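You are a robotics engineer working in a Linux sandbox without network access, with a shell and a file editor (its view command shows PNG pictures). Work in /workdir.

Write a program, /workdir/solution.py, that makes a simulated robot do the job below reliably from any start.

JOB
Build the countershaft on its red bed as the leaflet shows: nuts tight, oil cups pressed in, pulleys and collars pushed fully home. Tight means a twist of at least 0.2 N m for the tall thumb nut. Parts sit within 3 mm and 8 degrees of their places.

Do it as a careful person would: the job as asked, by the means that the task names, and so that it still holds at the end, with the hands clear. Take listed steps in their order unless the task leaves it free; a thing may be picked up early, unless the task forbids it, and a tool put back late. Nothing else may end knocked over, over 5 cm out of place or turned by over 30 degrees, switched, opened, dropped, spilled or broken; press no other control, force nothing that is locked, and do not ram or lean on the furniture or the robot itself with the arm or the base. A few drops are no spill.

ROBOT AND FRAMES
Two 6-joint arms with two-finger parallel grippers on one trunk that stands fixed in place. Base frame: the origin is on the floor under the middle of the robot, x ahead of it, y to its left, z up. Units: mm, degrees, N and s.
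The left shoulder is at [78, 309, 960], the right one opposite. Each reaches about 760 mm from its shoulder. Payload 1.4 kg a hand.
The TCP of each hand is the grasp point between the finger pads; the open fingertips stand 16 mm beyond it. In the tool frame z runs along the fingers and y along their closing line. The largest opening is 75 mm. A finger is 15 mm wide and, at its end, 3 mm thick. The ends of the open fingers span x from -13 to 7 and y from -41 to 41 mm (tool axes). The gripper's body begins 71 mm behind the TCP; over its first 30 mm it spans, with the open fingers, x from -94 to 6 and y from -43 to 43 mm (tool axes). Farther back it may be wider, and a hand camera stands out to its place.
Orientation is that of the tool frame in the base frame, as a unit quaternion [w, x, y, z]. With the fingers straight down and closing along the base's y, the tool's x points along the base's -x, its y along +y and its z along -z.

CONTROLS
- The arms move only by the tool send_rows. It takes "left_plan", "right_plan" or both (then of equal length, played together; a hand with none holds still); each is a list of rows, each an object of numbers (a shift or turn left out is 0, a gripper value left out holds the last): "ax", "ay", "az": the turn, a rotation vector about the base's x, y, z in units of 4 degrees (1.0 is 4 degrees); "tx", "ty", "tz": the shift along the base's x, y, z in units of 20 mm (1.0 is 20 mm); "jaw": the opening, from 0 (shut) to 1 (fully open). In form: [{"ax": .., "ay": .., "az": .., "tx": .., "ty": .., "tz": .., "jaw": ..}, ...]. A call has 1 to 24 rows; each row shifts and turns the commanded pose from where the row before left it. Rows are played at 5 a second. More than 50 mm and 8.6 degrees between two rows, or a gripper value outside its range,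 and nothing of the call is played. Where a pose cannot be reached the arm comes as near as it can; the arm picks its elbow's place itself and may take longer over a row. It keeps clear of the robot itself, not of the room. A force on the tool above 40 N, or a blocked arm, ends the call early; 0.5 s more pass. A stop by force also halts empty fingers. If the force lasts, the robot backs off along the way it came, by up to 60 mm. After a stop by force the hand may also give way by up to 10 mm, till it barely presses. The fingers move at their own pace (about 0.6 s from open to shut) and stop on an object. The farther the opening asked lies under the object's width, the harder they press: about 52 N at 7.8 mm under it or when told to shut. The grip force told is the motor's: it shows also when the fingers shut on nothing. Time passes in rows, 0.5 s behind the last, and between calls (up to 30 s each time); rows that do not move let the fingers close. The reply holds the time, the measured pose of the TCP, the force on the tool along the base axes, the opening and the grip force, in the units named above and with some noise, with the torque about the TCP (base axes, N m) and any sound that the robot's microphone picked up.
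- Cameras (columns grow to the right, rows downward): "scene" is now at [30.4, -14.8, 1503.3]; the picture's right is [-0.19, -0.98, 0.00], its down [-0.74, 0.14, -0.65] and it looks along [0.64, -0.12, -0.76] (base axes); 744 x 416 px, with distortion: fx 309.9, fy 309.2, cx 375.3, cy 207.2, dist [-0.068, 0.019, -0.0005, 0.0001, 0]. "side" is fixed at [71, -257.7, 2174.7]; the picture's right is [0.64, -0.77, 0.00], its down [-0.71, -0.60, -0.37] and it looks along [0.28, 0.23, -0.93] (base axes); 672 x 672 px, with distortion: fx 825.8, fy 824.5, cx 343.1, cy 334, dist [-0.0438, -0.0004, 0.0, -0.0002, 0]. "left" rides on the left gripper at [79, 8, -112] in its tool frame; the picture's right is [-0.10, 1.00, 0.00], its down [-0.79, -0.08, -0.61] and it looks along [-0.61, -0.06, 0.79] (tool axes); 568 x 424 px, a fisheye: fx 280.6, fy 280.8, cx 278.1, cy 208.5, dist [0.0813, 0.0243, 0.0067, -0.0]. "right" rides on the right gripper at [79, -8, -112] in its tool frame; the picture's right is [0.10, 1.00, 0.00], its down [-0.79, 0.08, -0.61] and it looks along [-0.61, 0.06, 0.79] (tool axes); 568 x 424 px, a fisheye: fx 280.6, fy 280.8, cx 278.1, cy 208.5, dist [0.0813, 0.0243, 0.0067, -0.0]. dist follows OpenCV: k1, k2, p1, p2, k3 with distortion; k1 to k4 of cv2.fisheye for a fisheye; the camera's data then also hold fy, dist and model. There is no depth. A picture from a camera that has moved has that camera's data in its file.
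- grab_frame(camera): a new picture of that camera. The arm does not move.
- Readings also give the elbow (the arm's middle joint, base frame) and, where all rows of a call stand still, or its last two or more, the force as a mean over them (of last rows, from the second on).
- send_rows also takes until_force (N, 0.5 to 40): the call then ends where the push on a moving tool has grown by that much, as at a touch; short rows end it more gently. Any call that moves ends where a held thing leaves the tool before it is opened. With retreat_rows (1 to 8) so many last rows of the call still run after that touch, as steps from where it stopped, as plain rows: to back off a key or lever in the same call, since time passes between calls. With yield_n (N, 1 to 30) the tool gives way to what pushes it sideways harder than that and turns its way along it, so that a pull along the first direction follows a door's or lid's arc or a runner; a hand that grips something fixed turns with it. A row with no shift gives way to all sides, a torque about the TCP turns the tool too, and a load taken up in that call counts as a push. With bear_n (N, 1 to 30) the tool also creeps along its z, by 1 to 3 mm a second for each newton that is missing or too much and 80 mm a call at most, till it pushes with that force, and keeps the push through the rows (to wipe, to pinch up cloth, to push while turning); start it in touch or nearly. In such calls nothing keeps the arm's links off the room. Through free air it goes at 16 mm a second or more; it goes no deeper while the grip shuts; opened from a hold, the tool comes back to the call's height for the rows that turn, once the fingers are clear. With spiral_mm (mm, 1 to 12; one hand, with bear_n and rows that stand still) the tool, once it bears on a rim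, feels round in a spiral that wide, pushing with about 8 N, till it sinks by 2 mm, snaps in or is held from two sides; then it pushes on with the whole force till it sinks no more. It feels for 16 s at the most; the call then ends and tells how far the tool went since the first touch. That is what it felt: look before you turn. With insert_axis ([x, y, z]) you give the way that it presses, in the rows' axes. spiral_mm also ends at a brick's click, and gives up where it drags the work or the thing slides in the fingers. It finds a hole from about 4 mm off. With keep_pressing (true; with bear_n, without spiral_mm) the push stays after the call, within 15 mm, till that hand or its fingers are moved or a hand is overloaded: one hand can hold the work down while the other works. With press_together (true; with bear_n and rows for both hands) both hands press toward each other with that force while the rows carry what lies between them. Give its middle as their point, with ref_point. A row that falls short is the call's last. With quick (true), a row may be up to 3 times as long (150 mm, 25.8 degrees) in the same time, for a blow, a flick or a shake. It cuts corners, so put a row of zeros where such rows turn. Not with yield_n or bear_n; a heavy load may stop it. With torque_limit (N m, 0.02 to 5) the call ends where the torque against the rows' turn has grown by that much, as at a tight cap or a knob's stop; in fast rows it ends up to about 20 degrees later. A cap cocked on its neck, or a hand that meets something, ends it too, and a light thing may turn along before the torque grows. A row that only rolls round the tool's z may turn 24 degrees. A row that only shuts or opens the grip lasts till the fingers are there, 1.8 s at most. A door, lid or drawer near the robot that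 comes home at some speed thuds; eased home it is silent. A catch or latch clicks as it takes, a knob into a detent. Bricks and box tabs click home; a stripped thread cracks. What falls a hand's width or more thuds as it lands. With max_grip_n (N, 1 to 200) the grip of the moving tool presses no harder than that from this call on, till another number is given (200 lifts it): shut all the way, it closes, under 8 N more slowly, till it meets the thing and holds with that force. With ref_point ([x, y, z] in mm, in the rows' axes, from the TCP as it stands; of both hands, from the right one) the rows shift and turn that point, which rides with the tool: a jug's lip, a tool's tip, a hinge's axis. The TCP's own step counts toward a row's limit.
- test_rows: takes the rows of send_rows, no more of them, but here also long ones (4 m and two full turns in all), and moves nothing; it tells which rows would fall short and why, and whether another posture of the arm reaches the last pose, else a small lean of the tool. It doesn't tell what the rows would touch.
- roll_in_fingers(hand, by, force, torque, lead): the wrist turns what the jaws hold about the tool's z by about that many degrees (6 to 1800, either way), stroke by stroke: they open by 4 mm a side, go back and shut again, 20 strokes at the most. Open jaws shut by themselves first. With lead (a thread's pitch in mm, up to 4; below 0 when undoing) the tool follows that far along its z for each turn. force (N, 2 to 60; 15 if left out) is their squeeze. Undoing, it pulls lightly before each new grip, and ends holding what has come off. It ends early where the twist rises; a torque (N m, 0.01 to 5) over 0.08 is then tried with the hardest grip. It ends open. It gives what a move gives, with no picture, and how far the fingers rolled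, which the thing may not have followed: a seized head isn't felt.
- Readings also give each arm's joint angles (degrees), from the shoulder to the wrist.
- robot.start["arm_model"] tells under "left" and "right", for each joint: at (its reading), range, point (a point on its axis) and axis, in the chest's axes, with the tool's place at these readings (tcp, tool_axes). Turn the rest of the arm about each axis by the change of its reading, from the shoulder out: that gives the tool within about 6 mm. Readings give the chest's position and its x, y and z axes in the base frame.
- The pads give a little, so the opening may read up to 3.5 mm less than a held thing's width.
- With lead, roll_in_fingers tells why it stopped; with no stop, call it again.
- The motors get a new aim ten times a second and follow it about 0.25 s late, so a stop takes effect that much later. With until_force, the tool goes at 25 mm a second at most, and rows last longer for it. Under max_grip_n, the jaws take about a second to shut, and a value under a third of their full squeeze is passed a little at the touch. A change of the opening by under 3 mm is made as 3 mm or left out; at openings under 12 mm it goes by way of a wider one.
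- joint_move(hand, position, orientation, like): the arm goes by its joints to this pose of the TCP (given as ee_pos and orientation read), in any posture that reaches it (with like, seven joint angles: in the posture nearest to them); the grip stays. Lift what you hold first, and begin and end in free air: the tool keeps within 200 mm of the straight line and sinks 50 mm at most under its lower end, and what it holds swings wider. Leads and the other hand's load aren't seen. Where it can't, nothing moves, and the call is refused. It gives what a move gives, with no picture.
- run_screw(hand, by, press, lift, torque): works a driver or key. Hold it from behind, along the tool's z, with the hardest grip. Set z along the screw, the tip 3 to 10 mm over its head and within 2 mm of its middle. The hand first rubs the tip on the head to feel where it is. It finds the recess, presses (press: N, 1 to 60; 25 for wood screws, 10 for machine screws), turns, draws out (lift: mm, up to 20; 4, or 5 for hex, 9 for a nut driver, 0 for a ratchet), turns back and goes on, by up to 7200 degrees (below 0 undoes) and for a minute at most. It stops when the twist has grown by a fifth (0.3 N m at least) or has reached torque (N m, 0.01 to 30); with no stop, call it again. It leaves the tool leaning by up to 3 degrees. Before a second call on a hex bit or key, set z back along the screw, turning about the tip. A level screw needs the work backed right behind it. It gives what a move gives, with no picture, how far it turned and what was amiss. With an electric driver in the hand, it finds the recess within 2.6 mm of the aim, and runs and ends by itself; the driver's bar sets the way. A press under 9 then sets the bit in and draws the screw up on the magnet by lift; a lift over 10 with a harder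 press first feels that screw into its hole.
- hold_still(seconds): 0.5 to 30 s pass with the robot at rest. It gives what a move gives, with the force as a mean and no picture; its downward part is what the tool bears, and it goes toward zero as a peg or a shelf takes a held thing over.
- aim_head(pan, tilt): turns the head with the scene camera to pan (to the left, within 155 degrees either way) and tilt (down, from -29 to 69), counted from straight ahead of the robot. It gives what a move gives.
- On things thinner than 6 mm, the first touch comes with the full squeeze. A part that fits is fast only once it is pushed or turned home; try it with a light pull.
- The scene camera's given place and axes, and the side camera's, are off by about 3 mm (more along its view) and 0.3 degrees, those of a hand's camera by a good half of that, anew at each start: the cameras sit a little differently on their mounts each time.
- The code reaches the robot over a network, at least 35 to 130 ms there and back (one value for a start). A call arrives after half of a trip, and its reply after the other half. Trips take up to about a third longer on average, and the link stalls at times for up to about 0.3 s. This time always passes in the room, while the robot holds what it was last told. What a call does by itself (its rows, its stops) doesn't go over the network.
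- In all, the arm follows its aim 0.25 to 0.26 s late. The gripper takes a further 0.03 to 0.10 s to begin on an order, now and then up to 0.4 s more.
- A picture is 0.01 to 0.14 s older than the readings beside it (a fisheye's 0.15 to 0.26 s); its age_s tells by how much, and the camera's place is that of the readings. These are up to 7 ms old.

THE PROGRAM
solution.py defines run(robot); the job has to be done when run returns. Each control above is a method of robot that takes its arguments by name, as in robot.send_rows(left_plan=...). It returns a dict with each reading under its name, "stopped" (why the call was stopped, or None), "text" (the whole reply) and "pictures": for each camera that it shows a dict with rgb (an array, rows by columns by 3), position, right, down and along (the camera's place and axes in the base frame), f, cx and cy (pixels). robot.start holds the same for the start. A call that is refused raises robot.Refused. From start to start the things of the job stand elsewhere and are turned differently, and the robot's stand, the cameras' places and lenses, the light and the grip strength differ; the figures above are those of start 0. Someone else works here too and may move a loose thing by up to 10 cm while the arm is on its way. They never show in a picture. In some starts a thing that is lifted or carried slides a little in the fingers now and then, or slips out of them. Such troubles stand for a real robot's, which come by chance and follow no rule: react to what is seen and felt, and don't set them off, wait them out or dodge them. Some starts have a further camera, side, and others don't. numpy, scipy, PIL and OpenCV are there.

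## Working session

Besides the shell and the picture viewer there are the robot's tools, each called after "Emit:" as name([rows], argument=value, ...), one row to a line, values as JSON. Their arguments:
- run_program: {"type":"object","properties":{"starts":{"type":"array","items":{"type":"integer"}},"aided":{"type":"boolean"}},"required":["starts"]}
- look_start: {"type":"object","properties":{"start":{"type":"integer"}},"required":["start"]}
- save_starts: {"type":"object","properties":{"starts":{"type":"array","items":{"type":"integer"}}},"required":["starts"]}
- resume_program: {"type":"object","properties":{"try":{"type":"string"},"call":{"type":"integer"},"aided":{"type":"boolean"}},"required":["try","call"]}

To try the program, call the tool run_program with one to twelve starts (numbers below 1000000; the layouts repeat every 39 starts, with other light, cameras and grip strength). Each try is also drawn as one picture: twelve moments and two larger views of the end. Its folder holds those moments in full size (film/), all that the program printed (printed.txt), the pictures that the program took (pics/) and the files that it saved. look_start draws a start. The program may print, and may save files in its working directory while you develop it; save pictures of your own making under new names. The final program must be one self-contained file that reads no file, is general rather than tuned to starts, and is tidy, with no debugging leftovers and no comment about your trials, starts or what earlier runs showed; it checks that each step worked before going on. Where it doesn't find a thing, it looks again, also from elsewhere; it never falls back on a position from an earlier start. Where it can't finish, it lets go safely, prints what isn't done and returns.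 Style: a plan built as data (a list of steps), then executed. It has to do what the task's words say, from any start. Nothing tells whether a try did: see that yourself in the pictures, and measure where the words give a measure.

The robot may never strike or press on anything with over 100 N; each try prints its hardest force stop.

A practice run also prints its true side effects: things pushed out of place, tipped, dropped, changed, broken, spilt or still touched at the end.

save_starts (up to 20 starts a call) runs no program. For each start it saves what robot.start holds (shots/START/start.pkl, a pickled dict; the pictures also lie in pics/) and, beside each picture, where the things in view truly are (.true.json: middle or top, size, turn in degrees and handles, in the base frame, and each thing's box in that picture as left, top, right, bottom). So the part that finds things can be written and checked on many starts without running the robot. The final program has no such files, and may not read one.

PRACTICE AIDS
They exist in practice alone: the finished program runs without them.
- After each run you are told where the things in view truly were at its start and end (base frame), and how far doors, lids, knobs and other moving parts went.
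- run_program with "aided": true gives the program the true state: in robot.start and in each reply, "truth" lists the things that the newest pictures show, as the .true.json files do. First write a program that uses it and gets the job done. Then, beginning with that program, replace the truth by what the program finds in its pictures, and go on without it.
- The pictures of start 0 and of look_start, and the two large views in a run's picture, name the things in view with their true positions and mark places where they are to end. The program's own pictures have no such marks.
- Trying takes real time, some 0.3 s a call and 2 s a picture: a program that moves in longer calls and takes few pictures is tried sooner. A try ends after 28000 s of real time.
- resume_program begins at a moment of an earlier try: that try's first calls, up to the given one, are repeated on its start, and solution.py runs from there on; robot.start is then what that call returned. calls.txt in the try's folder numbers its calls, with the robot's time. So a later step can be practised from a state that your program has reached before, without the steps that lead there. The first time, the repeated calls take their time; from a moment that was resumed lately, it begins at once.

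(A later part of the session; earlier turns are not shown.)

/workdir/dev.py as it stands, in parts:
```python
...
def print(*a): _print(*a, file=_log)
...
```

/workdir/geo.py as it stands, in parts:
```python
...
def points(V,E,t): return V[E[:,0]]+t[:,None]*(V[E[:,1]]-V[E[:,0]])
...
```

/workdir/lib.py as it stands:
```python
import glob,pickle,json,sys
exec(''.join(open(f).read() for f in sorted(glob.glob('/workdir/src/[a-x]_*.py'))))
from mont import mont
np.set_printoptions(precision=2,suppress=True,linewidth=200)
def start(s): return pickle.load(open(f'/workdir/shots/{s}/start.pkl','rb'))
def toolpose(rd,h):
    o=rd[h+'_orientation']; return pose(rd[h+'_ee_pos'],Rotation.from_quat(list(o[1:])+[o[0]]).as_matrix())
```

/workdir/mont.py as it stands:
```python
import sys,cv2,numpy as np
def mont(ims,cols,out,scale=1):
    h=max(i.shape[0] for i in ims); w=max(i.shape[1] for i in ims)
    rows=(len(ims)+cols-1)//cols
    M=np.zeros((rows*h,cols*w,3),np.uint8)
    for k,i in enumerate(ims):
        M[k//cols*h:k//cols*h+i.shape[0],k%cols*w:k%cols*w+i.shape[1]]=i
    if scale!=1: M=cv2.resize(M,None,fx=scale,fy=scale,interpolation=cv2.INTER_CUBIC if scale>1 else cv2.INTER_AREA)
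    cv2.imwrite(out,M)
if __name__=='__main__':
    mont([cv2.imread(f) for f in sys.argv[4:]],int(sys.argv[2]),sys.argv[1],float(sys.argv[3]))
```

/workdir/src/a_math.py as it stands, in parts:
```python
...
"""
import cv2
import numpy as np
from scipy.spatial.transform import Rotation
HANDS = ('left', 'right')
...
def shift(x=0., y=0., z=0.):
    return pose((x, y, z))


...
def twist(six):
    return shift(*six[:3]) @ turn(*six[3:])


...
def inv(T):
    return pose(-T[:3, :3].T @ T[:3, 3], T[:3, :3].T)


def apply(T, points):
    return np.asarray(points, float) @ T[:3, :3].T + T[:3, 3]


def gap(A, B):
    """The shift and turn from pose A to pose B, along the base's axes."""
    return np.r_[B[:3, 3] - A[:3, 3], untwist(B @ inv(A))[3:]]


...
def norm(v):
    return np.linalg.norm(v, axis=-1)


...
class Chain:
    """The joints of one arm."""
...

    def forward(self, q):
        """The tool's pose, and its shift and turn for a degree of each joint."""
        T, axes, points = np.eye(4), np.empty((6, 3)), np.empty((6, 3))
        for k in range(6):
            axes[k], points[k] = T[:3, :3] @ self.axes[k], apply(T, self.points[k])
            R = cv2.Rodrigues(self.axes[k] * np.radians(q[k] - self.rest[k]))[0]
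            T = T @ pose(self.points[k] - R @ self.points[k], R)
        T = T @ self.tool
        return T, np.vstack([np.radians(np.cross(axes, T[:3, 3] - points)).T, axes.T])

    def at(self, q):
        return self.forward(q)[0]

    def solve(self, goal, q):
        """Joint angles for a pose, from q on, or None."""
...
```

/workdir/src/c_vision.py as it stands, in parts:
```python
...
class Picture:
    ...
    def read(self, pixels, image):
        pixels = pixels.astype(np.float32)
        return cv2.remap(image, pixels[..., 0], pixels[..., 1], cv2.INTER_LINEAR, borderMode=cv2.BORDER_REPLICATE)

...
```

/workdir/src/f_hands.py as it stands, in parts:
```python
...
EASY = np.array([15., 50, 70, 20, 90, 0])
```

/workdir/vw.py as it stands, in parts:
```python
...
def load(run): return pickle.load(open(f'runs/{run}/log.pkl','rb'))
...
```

```bash
cd /workdir && cat >> lib.py <<'E'
def lk(run,n):
    d=pickle.load(open(f'/workdir/runs/{run}/l{n}.pkl','rb')); d['shot']['rgb']=cv2.imdecode(d['shot']['rgb'],1); return d
E
cat > t.py <<'E'
from lib import *
for s in (0,1,2):
    run=f'014_start{s}'; st=start(s)
    for h in HANDS:
        ch=Chain(st,h); Q=[];E=[];M=[];P=[];L=[]
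        for n in range(1,77):
            d=lk(run,n)
            if d['hand']!=h: continue
            q=ch.solve(d['after'],d['q']); Q.append(d['q']);E.append(q-d['q']);M.append(d['match']);P.append(d['pull']);L.append(d['order']-d['q'])
        Q,E,M,P,L=map(np.array,(Q,E,M,P,L))
        print(s,h,'match',np.sort(M)[:8],np.median(M)); g=M>.62
        print('  mean',E[g].mean(0),'sd',E[g].std(0))
        X=np.c_[np.ones(len(Q)),(Q-Q.mean(0))/10]
        for k in range(6):
            A=np.c_[X,P[:,k]][g]; c=np.linalg.lstsq(A,E[g,k],rcond=None)[0]; print('   j',k,c[1:],'res %.2f'%(A@c-E[g,k]).std())
E
python3 t.py
```

```text
0 left match [0.73 0.75 0.75 0.76 0.76 0.76 0.77 0.77] 0.7913497595089248
  mean [ 0.8  -1.67  2.43 -1.79  1.44 -2.11] sd [0.24 0.44 0.94 0.61 0.13 0.15]
   j 0 [ 0.1  -0.03  0.02  0.02  0.03  0.01 -0.18] res 0.04
   j 1 [ 0.3   0.43  0.42  0.07  0.06 -0.06 -0.03] res 0.26
   j 2 [-0.45 -0.46 -0.8  -0.2  -0.03  0.08  0.22] res 0.43
   j 3 [ 0.17 -0.04  0.26  0.05  0.14 -0.07  0.08] res 0.26
   j 4 [ 0.08 -0.01 -0.   -0.04  0.01 -0.   -0.07] res 0.06
   j 5 [ 0.07  0.1   0.12  0.08 -0.04  0.05 -0.05] res 0.08
0 right match [0.71 0.74 0.74 0.74 0.75 0.75 0.75 0.75] 0.7832287273626568
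  mean [-1.14  2.29 -3.64  4.46 -1.98 -1.63] sd [0.3  0.52 1.19 0.78 0.15 0.35]
   j 0 [-0.21  0.05 -0.   -0.01  0.04  0.01 -0.14] res 0.05
   j 1 [-0.17  0.01 -0.25  0.04  0.05 -0.08 -0.11] res 0.20
   j 2 [ 0.39 -0.37  0.35 -0.17 -0.06  0.14 -0.04] res 0.40
   j 3 [-0.24  0.31 -0.21  0.05 -0.05 -0.1   0.08] res 0.24
   j 4 [ 0.09  0.26  0.18  0.11 -0.08  0.03 -0.06] res 0.08
   j 5 [-0.28  0.   -0.05 -0.04 -0.07  0.04 -0.04] res 0.07
1 left match [0.76 0.76 0.77 0.77 0.78 0.78 0.78 0.78] 0.8020287692849071
  mean [ 0.25 -3.22  4.92 -3.99  0.54 -0.06] sd [0.4  0.65 1.68 0.99 0.41 0.25]
   j 0 [ 0.33 -0.08 -0.02  0.   -0.01  0.01 -0.19] res 0.09
   j 1 [ 0.27  0.72  0.77  0.14 -0.25  0.14 -0.06] res 0.29
   j 2 [-0.37 -0.46 -1.21 -0.26  0.47 -0.24  0.22] res 0.50
   j 3 [ 0.17 -0.11  0.46  0.1  -0.22  0.14  0.03] res 0.26
   j 4 [ 0.37 -0.02  0.   -0.01  0.02 -0.04 -0.08] res 0.07
   j 5 [ 0.13  0.28  0.24  0.15 -0.09  0.09 -0.02] res 0.08
1 right match [0.77 0.78 0.78 0.78 0.79 0.79 0.79 0.8 ] 0.8137042576002165
  mean [ 1.38 -2.35  3.37 -3.08  2.58 -1.92] sd [0.21 0.48 0.97 0.57 0.24 0.14]
   j 0 [ 0.17 -0.    0.05  0.04  0.02  0.03 -0.15] res 0.07
   j 1 [ 0.37  0.25  0.38  0.05 -0.05  0.02 -0.  ] res 0.17
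   j 2 [-0.57 -0.11 -0.67 -0.17  0.03 -0.   -0.07] res 0.30
   j 3 [ 0.28 -0.06  0.32  0.09  0.03  0.   -0.04] res 0.18
   j 4 [ 0.18 -0.11 -0.1  -0.08 -0.    0.01 -0.09] res 0.07
   j 5 [ 0.09  0.18  0.18  0.12 -0.04  0.04 -0.02] res 0.06
2 left match [0.76 0.76 0.78 0.78 0.78 0.79 0.8  0.8 ] 0.8079470264891493
  mean [ 0.42 -3.88  5.92 -4.95  0.68  0.43] sd [0.45 0.72 1.87 1.17 0.31 0.33]
   j 0 [ 0.28 -0.14 -0.08  0.01  0.03  0.02 -0.16] res 0.11
   j 1 [ 0.28  0.69  0.81  0.2  -0.1   0.07 -0.02] res 0.31
   j 2 [-0.47 -0.28 -1.23 -0.34  0.19 -0.11  0.01] res 0.51
   j 3 [ 0.24 -0.19  0.53  0.19 -0.    0.08 -0.09] res 0.26
   j 4 [ 0.24 -0.12 -0.1  -0.09  0.04 -0.03 -0.08] res 0.07
   j 5 [ 0.21  0.21  0.19  0.08 -0.07  0.07 -0.03] res 0.09
2 right match [0.75 0.75 0.75 0.75 0.76 0.76 0.76 0.76] 0.7765407105025842
  mean [-0.9  -0.1   0.08  0.76 -1.41  3.22] sd [0.12 0.21 0.54 0.4  0.2  0.09]
   j 0 [ 0.01 -0.08 -0.08 -0.02  0.03  0.01 -0.15] res 0.05
   j 1 [-0.1   0.27  0.15  0.05  0.01 -0.04 -0.08] res 0.09
   j 2 [ 0.29 -0.34 -0.24 -0.17  0.    0.07 -0.06] res 0.18
   j 3 [-0.11  0.24  0.14  0.05 -0.11 -0.07  0.03] res 0.13
   j 4 [ 0.16  0.15  0.11  0.11 -0.08  0.03 -0.07] res 0.08
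   j 5 [-0.04 -0.01 -0.04 -0.01 -0.04  0.03 -0.04] res 0.06
```

```bash
cd /workdir && cat > t.py <<'E'
from lib import *
data=[]
for s in (0,1,2):
    run=f'014_start{s}'; st=start(s)
    for h in HANDS:
        ch=Chain(st,h); D=[lk(run,n) for n in range(1,77)]; D=[d for d in D if d['hand']==h]
        for d in D: del d['shot']
        data.append((s,h,ch,D))
def feats(ch,d,model):
    T,J=ch.forward(d['q']); R=T[:3,:3]; p=T[:3,3]-ch.points[0]; cols=[];sd=[]
    def add(c,s): cols.extend(np.transpose(c)); sd.extend(np.broadcast_to(s,np.shape(c)[1]))
    add(J,3); add(J*d['pull'],.2)
    if 't' in model: add(np.vstack([R,0*R]),5)
    if 'r' in model: add(np.vstack([0*R,R]),1)
    if 'b' in model: add(np.eye(6)[:,:3],5)
    if 'B' in model: add(np.vstack([np.radians(np.cross(np.eye(3),p)).T,np.eye(3)]),1)
    if 's' in model: add(J*(d['q']-EASY),.03)
    if 'g' in model: add(J*(np.degrees(J[2])/400),1)
    if 'l' in model: add(J*(d['order']-d['q']),.1)
    if 'k' in model: add(np.r_[p,0,0,0][:,None],.02)
    return np.array(cols).T,np.array(sd),gap(T,d['after'])
for model in ('','t','b','tb','ts','tg','tk','bs','tbs','tbsl','tbsg','tbsk','trbBsglk'):
    out=[];res=[]
    for s,h,ch,D in data:
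        F=[feats(ch,d,model) for d in D]; w=np.tile([1/.5]*3+[1/.1]*3,len(D))
        A=np.vstack([f[0] for f in F]);y=np.concatenate([f[2] for f in F]);sd=F[0][1]
        c=np.linalg.solve((A.T*w*w)@A+np.diag(1/sd**2),A.T@(w*w*y)); res.append((A@c-y).reshape(-1,6)); out.append(c)
    print(model,np.vstack(res).std(0))
    if model in ('ts','tbs','tbsg'):
        for c in out: print('   ',c[:6].round(1),c[6:12],c[12:])
E
python3 t.py
```

```text
 [1.87 2.06 1.95 0.2  0.19 0.14]
t [1.22 1.54 1.59 0.19 0.16 0.12]
b [0.59 0.84 0.88 0.19 0.11 0.11]
tb [0.48 0.67 0.8  0.18 0.11 0.11]
ts [0.89 0.9  0.84 0.16 0.2  0.14]
    [ 0.7 -0.9  1.3 -1.1  1.4 -2.2] [-0.17 -0.08 -0.07  0.01 -0.08 -0.04] [ 2.62 -0.72 -1.22  0.    0.   -0.01 -0.01  0.   -0.  ]
    [-0.9  2.6 -3.2  3.8 -2.  -1.4] [-0.14 -0.1  -0.06  0.1  -0.06  0.01] [-1.09 -1.46 -3.48 -0.02  0.    0.01  0.   -0.   -0.01]
    [ 0.2 -2.4  3.  -2.5  0.5 -0.1] [-0.18 -0.05  0.    0.03 -0.07 -0.  ] [ 4.69 -0.16  0.11  0.01  0.   -0.02 -0.02  0.01 -0.  ]
    [ 1.1 -1.6  2.3 -2.5  2.5 -2.1] [-0.16 -0.07 -0.01 -0.1  -0.06 -0.03] [ 2.48  2.34 -1.48  0.01 -0.   -0.02 -0.01  0.01 -0.  ]
    [ 0.4 -2.9  3.8 -3.4  0.6  0.3] [-0.14 -0.03 -0.07  0.   -0.09 -0.05] [ 5.17 -0.45 -0.78  0.01 -0.   -0.02 -0.02  0.01  0.  ]
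    [-0.7  0.5 -0.4  0.9 -1.3  3.4] [-0.15 -0.08 -0.04  0.08 -0.06 -0.02] [ 0.72 -1.11 -2.49 -0.    0.   -0.   -0.01  0.   -0.  ]
tg [1.21 1.48 0.88 0.17 0.17 0.13]
tk [0.89 1.45 0.95 0.19 0.15 0.12]
bs [0.47 0.8  0.81 0.16 0.1  0.1 ]
tbs [0.41 0.57 0.7  0.15 0.1  0.1 ]
    [ 0.3 -0.1  0.3 -1.   1.2 -2.5] [-0.16 -0.07 -0.05  0.01 -0.06 -0.04] [ 1.21  0.38 -1.67 -4.79 -3.42  0.78 -0.    0.   -0.   -0.01 -0.   -0.  ]
    [-0.6 -0.2  0.6  3.  -1.8 -1.1] [-0.15 -0.08 -0.02  0.05 -0.07 -0.02] [ 1.67  0.05 -3.05 13.67 -0.52 -1.6  -0.   -0.   -0.01 -0.01  0.01 -0.01]
    [-0.1 -0.4  0.4 -2.1  0.3 -0.4] [-0.17 -0.07 -0.    0.04 -0.05  0.  ] [ 1.03  0.39 -2.   -9.45 -1.89 -0.76  0.    0.   -0.01 -0.01  0.01 -0.  ]
    [ 0.6 -0.4  0.6 -2.   2.2 -2.5] [-0.15 -0.06 -0.04 -0.01 -0.07 -0.02] [ 1.07  0.28 -2.6  -6.7   4.73 -0.08  0.    0.   -0.01 -0.    0.   -0.  ]
    [-0.1 -0.5  0.6 -2.9  0.4 -0.1] [-0.13 -0.04 -0.05  0.01 -0.05 -0.04] [  0.13   0.44  -4.01 -12.04  -2.87  -1.58   0.     0.    -0.01  -0.01   0.    -0.  ]
    [-0.3 -0.1  0.4  0.6 -1.1  3.7] [-0.15 -0.1  -0.04  0.   -0.06 -0.02] [ 0.95  0.52 -2.26  3.78 -3.99 -0.29  0.    0.   -0.01 -0.01  0.   -0.  ]
tbsl [0.41 0.57 0.68 0.15 0.09 0.1 ]
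tbsg [0.4  0.57 0.69 0.15 0.1  0.1 ]
    [ 0.3 -0.6  0.4 -1.   1.2 -2.5] [-0.16 -0.07 -0.05  0.01 -0.06 -0.04] [ 0.94  0.37 -1.88 -4.94 -3.39  0.68 -0.   -0.   -0.   -0.01 -0.   -0.    0.   -0.4   0.15  0.11 -0.15 -0.07]
    [-0.6 -0.3  0.3  2.7 -1.8 -1.1] [-0.15 -0.07 -0.01  0.05 -0.06 -0.01] [ 1.39  0.   -2.91 12.86 -0.8  -0.68 -0.   -0.01 -0.01  0.    0.   -0.01  0.   -0.25 -0.17 -0.45  0.57 -0.08]
    [-0.1  0.3 -0.  -2.1  0.3 -0.4] [-0.17 -0.07 -0.01  0.04 -0.05  0.  ] [ 1.41  0.39 -1.51 -9.5  -1.85 -0.03  0.    0.01 -0.01 -0.01  0.01 -0.    0.    0.55 -0.54 -0.04 -0.14  0.  ]
    [ 0.6 -0.4  0.2 -2.2  2.2 -2.5] [-0.15 -0.05 -0.03 -0.01 -0.07 -0.02] [ 0.9   0.26 -2.39 -7.28  4.52  0.88  0.    0.   -0.    0.    0.   -0.    0.   -0.08 -0.39 -0.1   0.24  0.02]
    [-0.2  0.1  0.3 -2.8  0.4 -0.1] [-0.13 -0.03 -0.05  0.   -0.05 -0.04] [  0.38   0.48  -3.81 -11.79  -2.98  -1.67   0.     0.    -0.01  -0.01   0.    -0.     0.     0.47  -0.38   0.39   0.38  -0.03]
    [-0.3 -0.3  0.2  0.2 -1.1  3.7] [-0.15 -0.08 -0.03 -0.01 -0.06 -0.02] [ 0.61  0.42 -2.14  2.81 -4.29  0.84 -0.   -0.   -0.    0.    0.   -0.    0.   -0.36 -0.15 -0.68  0.33  0.11]
tbsk [0.41 0.57 0.7  0.15 0.1  0.1 ]
trbBsglk [0.37 0.55 0.43 0.05 0.08 0.08]
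```

```bash
cd /workdir && sed -i "s/^for model in .*/for model in ('br','bB','btr','btB','btrB','btrBs','btrBg','btrBl','btrBk','btrBsl'):/; s/if model in ('ts','tbs','tbsg')/if model in ('btrB','btrBsl')/" t.py && python3 t.py
```

```text
br [0.58 0.79 0.8  0.17 0.1  0.11]
bB [0.59 0.77 0.6  0.06 0.1  0.1 ]
btr [0.47 0.62 0.76 0.17 0.1  0.11]
btB [0.45 0.6  0.53 0.06 0.1  0.1 ]
btrB [0.44 0.59 0.53 0.06 0.1  0.1 ]
    [ 0.3  0.4  0.1 -1.3  1.1 -2.2] [-0.17 -0.05 -0.05 -0.01 -0.08 -0.09] [ 0.5   0.5  -2.16  0.05  0.04  0.23 -5.64 -2.97  1.23  0.18 -0.34 -0.03]
    [-0.5  1.3 -0.1  3.2 -1.9 -0.9] [-0.17 -0.07 -0.03  0.03 -0.1  -0.07] [ 0.51 -0.35 -3.39 -0.07 -0.02 -0.09 12.8  -0.76 -3.2   0.13 -1.21 -0.06]
    [-0.1  1.7 -0.1 -2.7 -0.1 -0.1] [-0.18 -0.   -0.01 -0.01 -0.08 -0.06] [ -0.01   0.35  -1.51  -0.1    0.13   0.   -11.76   0.59   2.17   0.22  -1.52   0.01]
    [ 0.5  0.6  0.1 -2.1  2.  -2.2] [-0.15 -0.04 -0.05 -0.01 -0.08 -0.04] [ 0.29 -0.25 -2.83  0.   -0.01 -0.24 -8.17  4.24  0.39 -0.07 -0.72  0.06]
    [-0.   1.   0.1 -3.4  0.2  0. ] [-0.15 -0.03 -0.08 -0.04 -0.08 -0.1 ] [ -0.39   0.28  -3.51  -0.2    0.    -0.01 -14.03  -0.49   2.13  -0.05  -0.67   0.  ]
    [-0.3  1.1 -0.   0.6 -1.4  3.5] [-0.16 -0.07 -0.02  0.02 -0.08 -0.05] [-0.05  0.35 -2.95 -0.08  0.01  0.38  2.69 -4.26 -0.97 -0.11 -0.95 -0.04]
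btrBs [0.38 0.56 0.45 0.05 0.08 0.09]
btrBg [0.42 0.57 0.47 0.05 0.08 0.09]
btrBl [0.44 0.58 0.51 0.06 0.09 0.1 ]
btrBk [0.43 0.56 0.51 0.05 0.1  0.1 ]
btrBsl [0.38 0.55 0.44 0.05 0.08 0.08]
    [ 0.3  0.2  0.1 -0.9  1.1 -2.2] [-0.16 -0.06 -0.01  0.02 -0.06 -0.06] [ 0.7   0.54 -1.63  0.02 -0.03  0.23 -4.91 -3.22 -0.11  0.14 -0.33 -0.03 -0.    0.   -0.   -0.01 -0.   -0.   -0.01  0.01 -0.05 -0.05  0.    0.03]
    [-0.5  1.   0.2  3.4 -1.8 -0.9] [-0.15 -0.07 -0.03  0.02 -0.09 -0.06] [ 0.43 -0.14 -2.46 -0.12 -0.14 -0.09 13.51 -0.62 -3.28  0.15 -1.2  -0.06 -0.   -0.   -0.01 -0.01 -0.01 -0.    0.02 -0.01  0.02  0.02  0.03  0.04]
    [-0.1  1.   0.1 -1.9 -0.1 -0.2] [-0.19  0.06  0.03  0.02 -0.03 -0.06] [ 0.08  0.2  -1.53 -0.1   0.11  0.01 -9.44  0.02 -2.9   0.15 -1.51  0.01  0.    0.01 -0.   -0.01 -0.   -0.    0.06 -0.08 -0.06 -0.06 -0.06  0.06]
    [ 0.6  0.3  0.2 -1.6  2.1 -2.2] [-0.14 -0.08 -0.1  -0.01 -0.06 -0.04] [ 0.14 -0.07 -2.39 -0.07 -0.09 -0.24 -7.04  4.55 -1.96 -0.05 -0.73  0.06  0.    0.   -0.   -0.   -0.    0.   -0.04  0.04  0.1   0.   -0.02  0.03]
    [-0.   0.2  0.6 -3.   0.3 -0. ] [-0.11  0.04  0.01  0.01 -0.04 -0.05] [  0.19   0.43  -3.4   -0.22   0.07  -0.01 -11.69  -1.36  -1.29  -0.12  -0.66   0.     0.     0.    -0.01  -0.01  -0.    -0.    -0.1   -0.06  -0.05  -0.05  -0.04  -0.01]
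    [-0.3  0.8 -0.1  1.3 -1.3  3.5] [-0.15 -0.07 -0.04 -0.01 -0.04 -0.03] [-0.19  0.41 -2.03 -0.12 -0.12  0.38  3.34 -3.99 -3.15 -0.09 -0.97 -0.04 -0.    0.01 -0.   -0.01 -0.01  0.    0.02 -0.01  0.03  0.01 -0.05 -0.02]
```

```bash
cd /workdir && python3 - <<'E'
a=open('src/a_math.py').read()
a=a.replace("import cv2\n","import copy\n\nimport cv2\n")
a=a.replace("""    def forward(self, q):""","""    def bent(self, flaws):
        \"\"\"This chain with its joints' zeros, its base's place and turn, and its tool's place off by flaws.\"\"\"
        other, base = copy.copy(self), shift(*self.points[0]) @ twist(flaws[6:12]) @ shift(*-self.points[0])
        other.rest, other.tool = self.rest - flaws[:6], base @ self.tool @ shift(*flaws[12:])
        other.axes, other.points = self.axes @ base[:3, :3].T, apply(base, self.points)
        return other

    def rates(self, q):
        \"\"\"The tool's shift and turn for a unit of each flaw.\"\"\"
        T, J = self.forward(q)
        base = np.eye(6)
        base[:3, 3:] = np.radians(np.cross(np.eye(3), T[:3, 3] - self.points[0])).T
        return np.hstack([J, base, np.eye(6, 3) @ T[:3, :3]])

    def forward(self, q):""")
open('src/a_math.py','w').write(a)
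E
cat > t.py <<'E'
from lib import *
data=[]
for s in (0,1,2):
    run=f'014_start{s}'; st=start(s)
    for h in HANDS:
        ch=Chain(st,h); D=[lk(run,n) for n in range(1,77)]; D=[d for d in D if d['hand']==h]
        for d in D: del d['shot']
        data.append((s,h,ch,D)); print(D[0]['mount'][:3,3])
def sim(DRIFT,PLAY=np.array([.15,0,0,0,.07,.06]),FLEX=np.array([.04,.04,.04,.01,.01,.01])):
    R=[]
    for s,h,ch,D in data:
        x=np.r_[0,1,0,0,0,0, 0,0,0,0,-.9,0, .2,.2,-2.7]; P=np.diag(np.r_[.6,.6,.3,3,3,3, 8,5,3,.2,.5,.05, .5,.5,1]**2); res=[]; seen=np.eye(4)
        for d in D:
            q=d['q']-PLAY*d['pull']-FLEX*(d['order']-d['q']); body=ch.bent(x); T=body.at(q); res.append(gap(T,d['after']))
            P=P+np.diag(DRIFT**2)*min(1,.05+norm(gap(seen,T)*[1,1,1,3,3,3])/100); x0=x
            for it in range(3):
                H=body.rates(q); K=P@H.T@np.linalg.inv(H@P@H.T+np.diag(np.repeat([.05,.02],3)**2))
                x=x0+K@(gap(body.at(q),d['after'])+H@(x-x0)); body=ch.bent(x)
            P=P-K@H@P; seen=T
        R.append(res)
    R=np.array(R); return R
for j,b in ((.02,.3),(.05,.5),(.1,.5),(.05,1),(.1,1)):
    R=sim(np.r_[np.array([.3,.3,.3,1,1,1])*j,[b]*3,0,0,0,0,0,0]); print(j,b,np.sqrt((R[:,2:6]**2).mean((0,1))),np.sqrt((R[:,6:]**2).mean((0,1))),np.abs(R[:,6:]).max((0,1)))
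E
python3 t.py
```

```text
[  78.52    7.15 -113.03]
[  76.64   -7.62 -110.33]
[  79.61    8.35 -111.65]
[  75.72   -5.04 -108.38]
[  78.94    7.7  -113.82]
[  81.01   -9.09 -110.3 ]
0.02 0.3 [0.56 0.83 1.02 0.12 0.11 0.13] [0.83 0.98 0.84 0.09 0.13 0.12] [3.85 5.56 3.61 0.25 0.46 0.56]
0.05 0.5 [0.54 0.89 1.   0.12 0.13 0.13] [0.85 0.98 0.86 0.1  0.14 0.13] [3.82 5.56 3.73 0.28 0.48 0.64]
0.1 0.5 [0.53 0.92 1.03 0.13 0.14 0.13] [0.86 0.97 0.87 0.1  0.15 0.14] [3.9  5.63 3.75 0.28 0.49 0.68]
0.05 1 [0.58 0.95 0.94 0.12 0.12 0.13] [0.85 0.99 0.87 0.1  0.14 0.13] [3.63 5.44 3.92 0.29 0.48 0.63]
0.1 1 [0.52 0.97 0.95 0.13 0.13 0.13] [0.84 0.97 0.86 0.1  0.15 0.14] [3.76 5.5  3.92 0.29 0.49 0.67]
```

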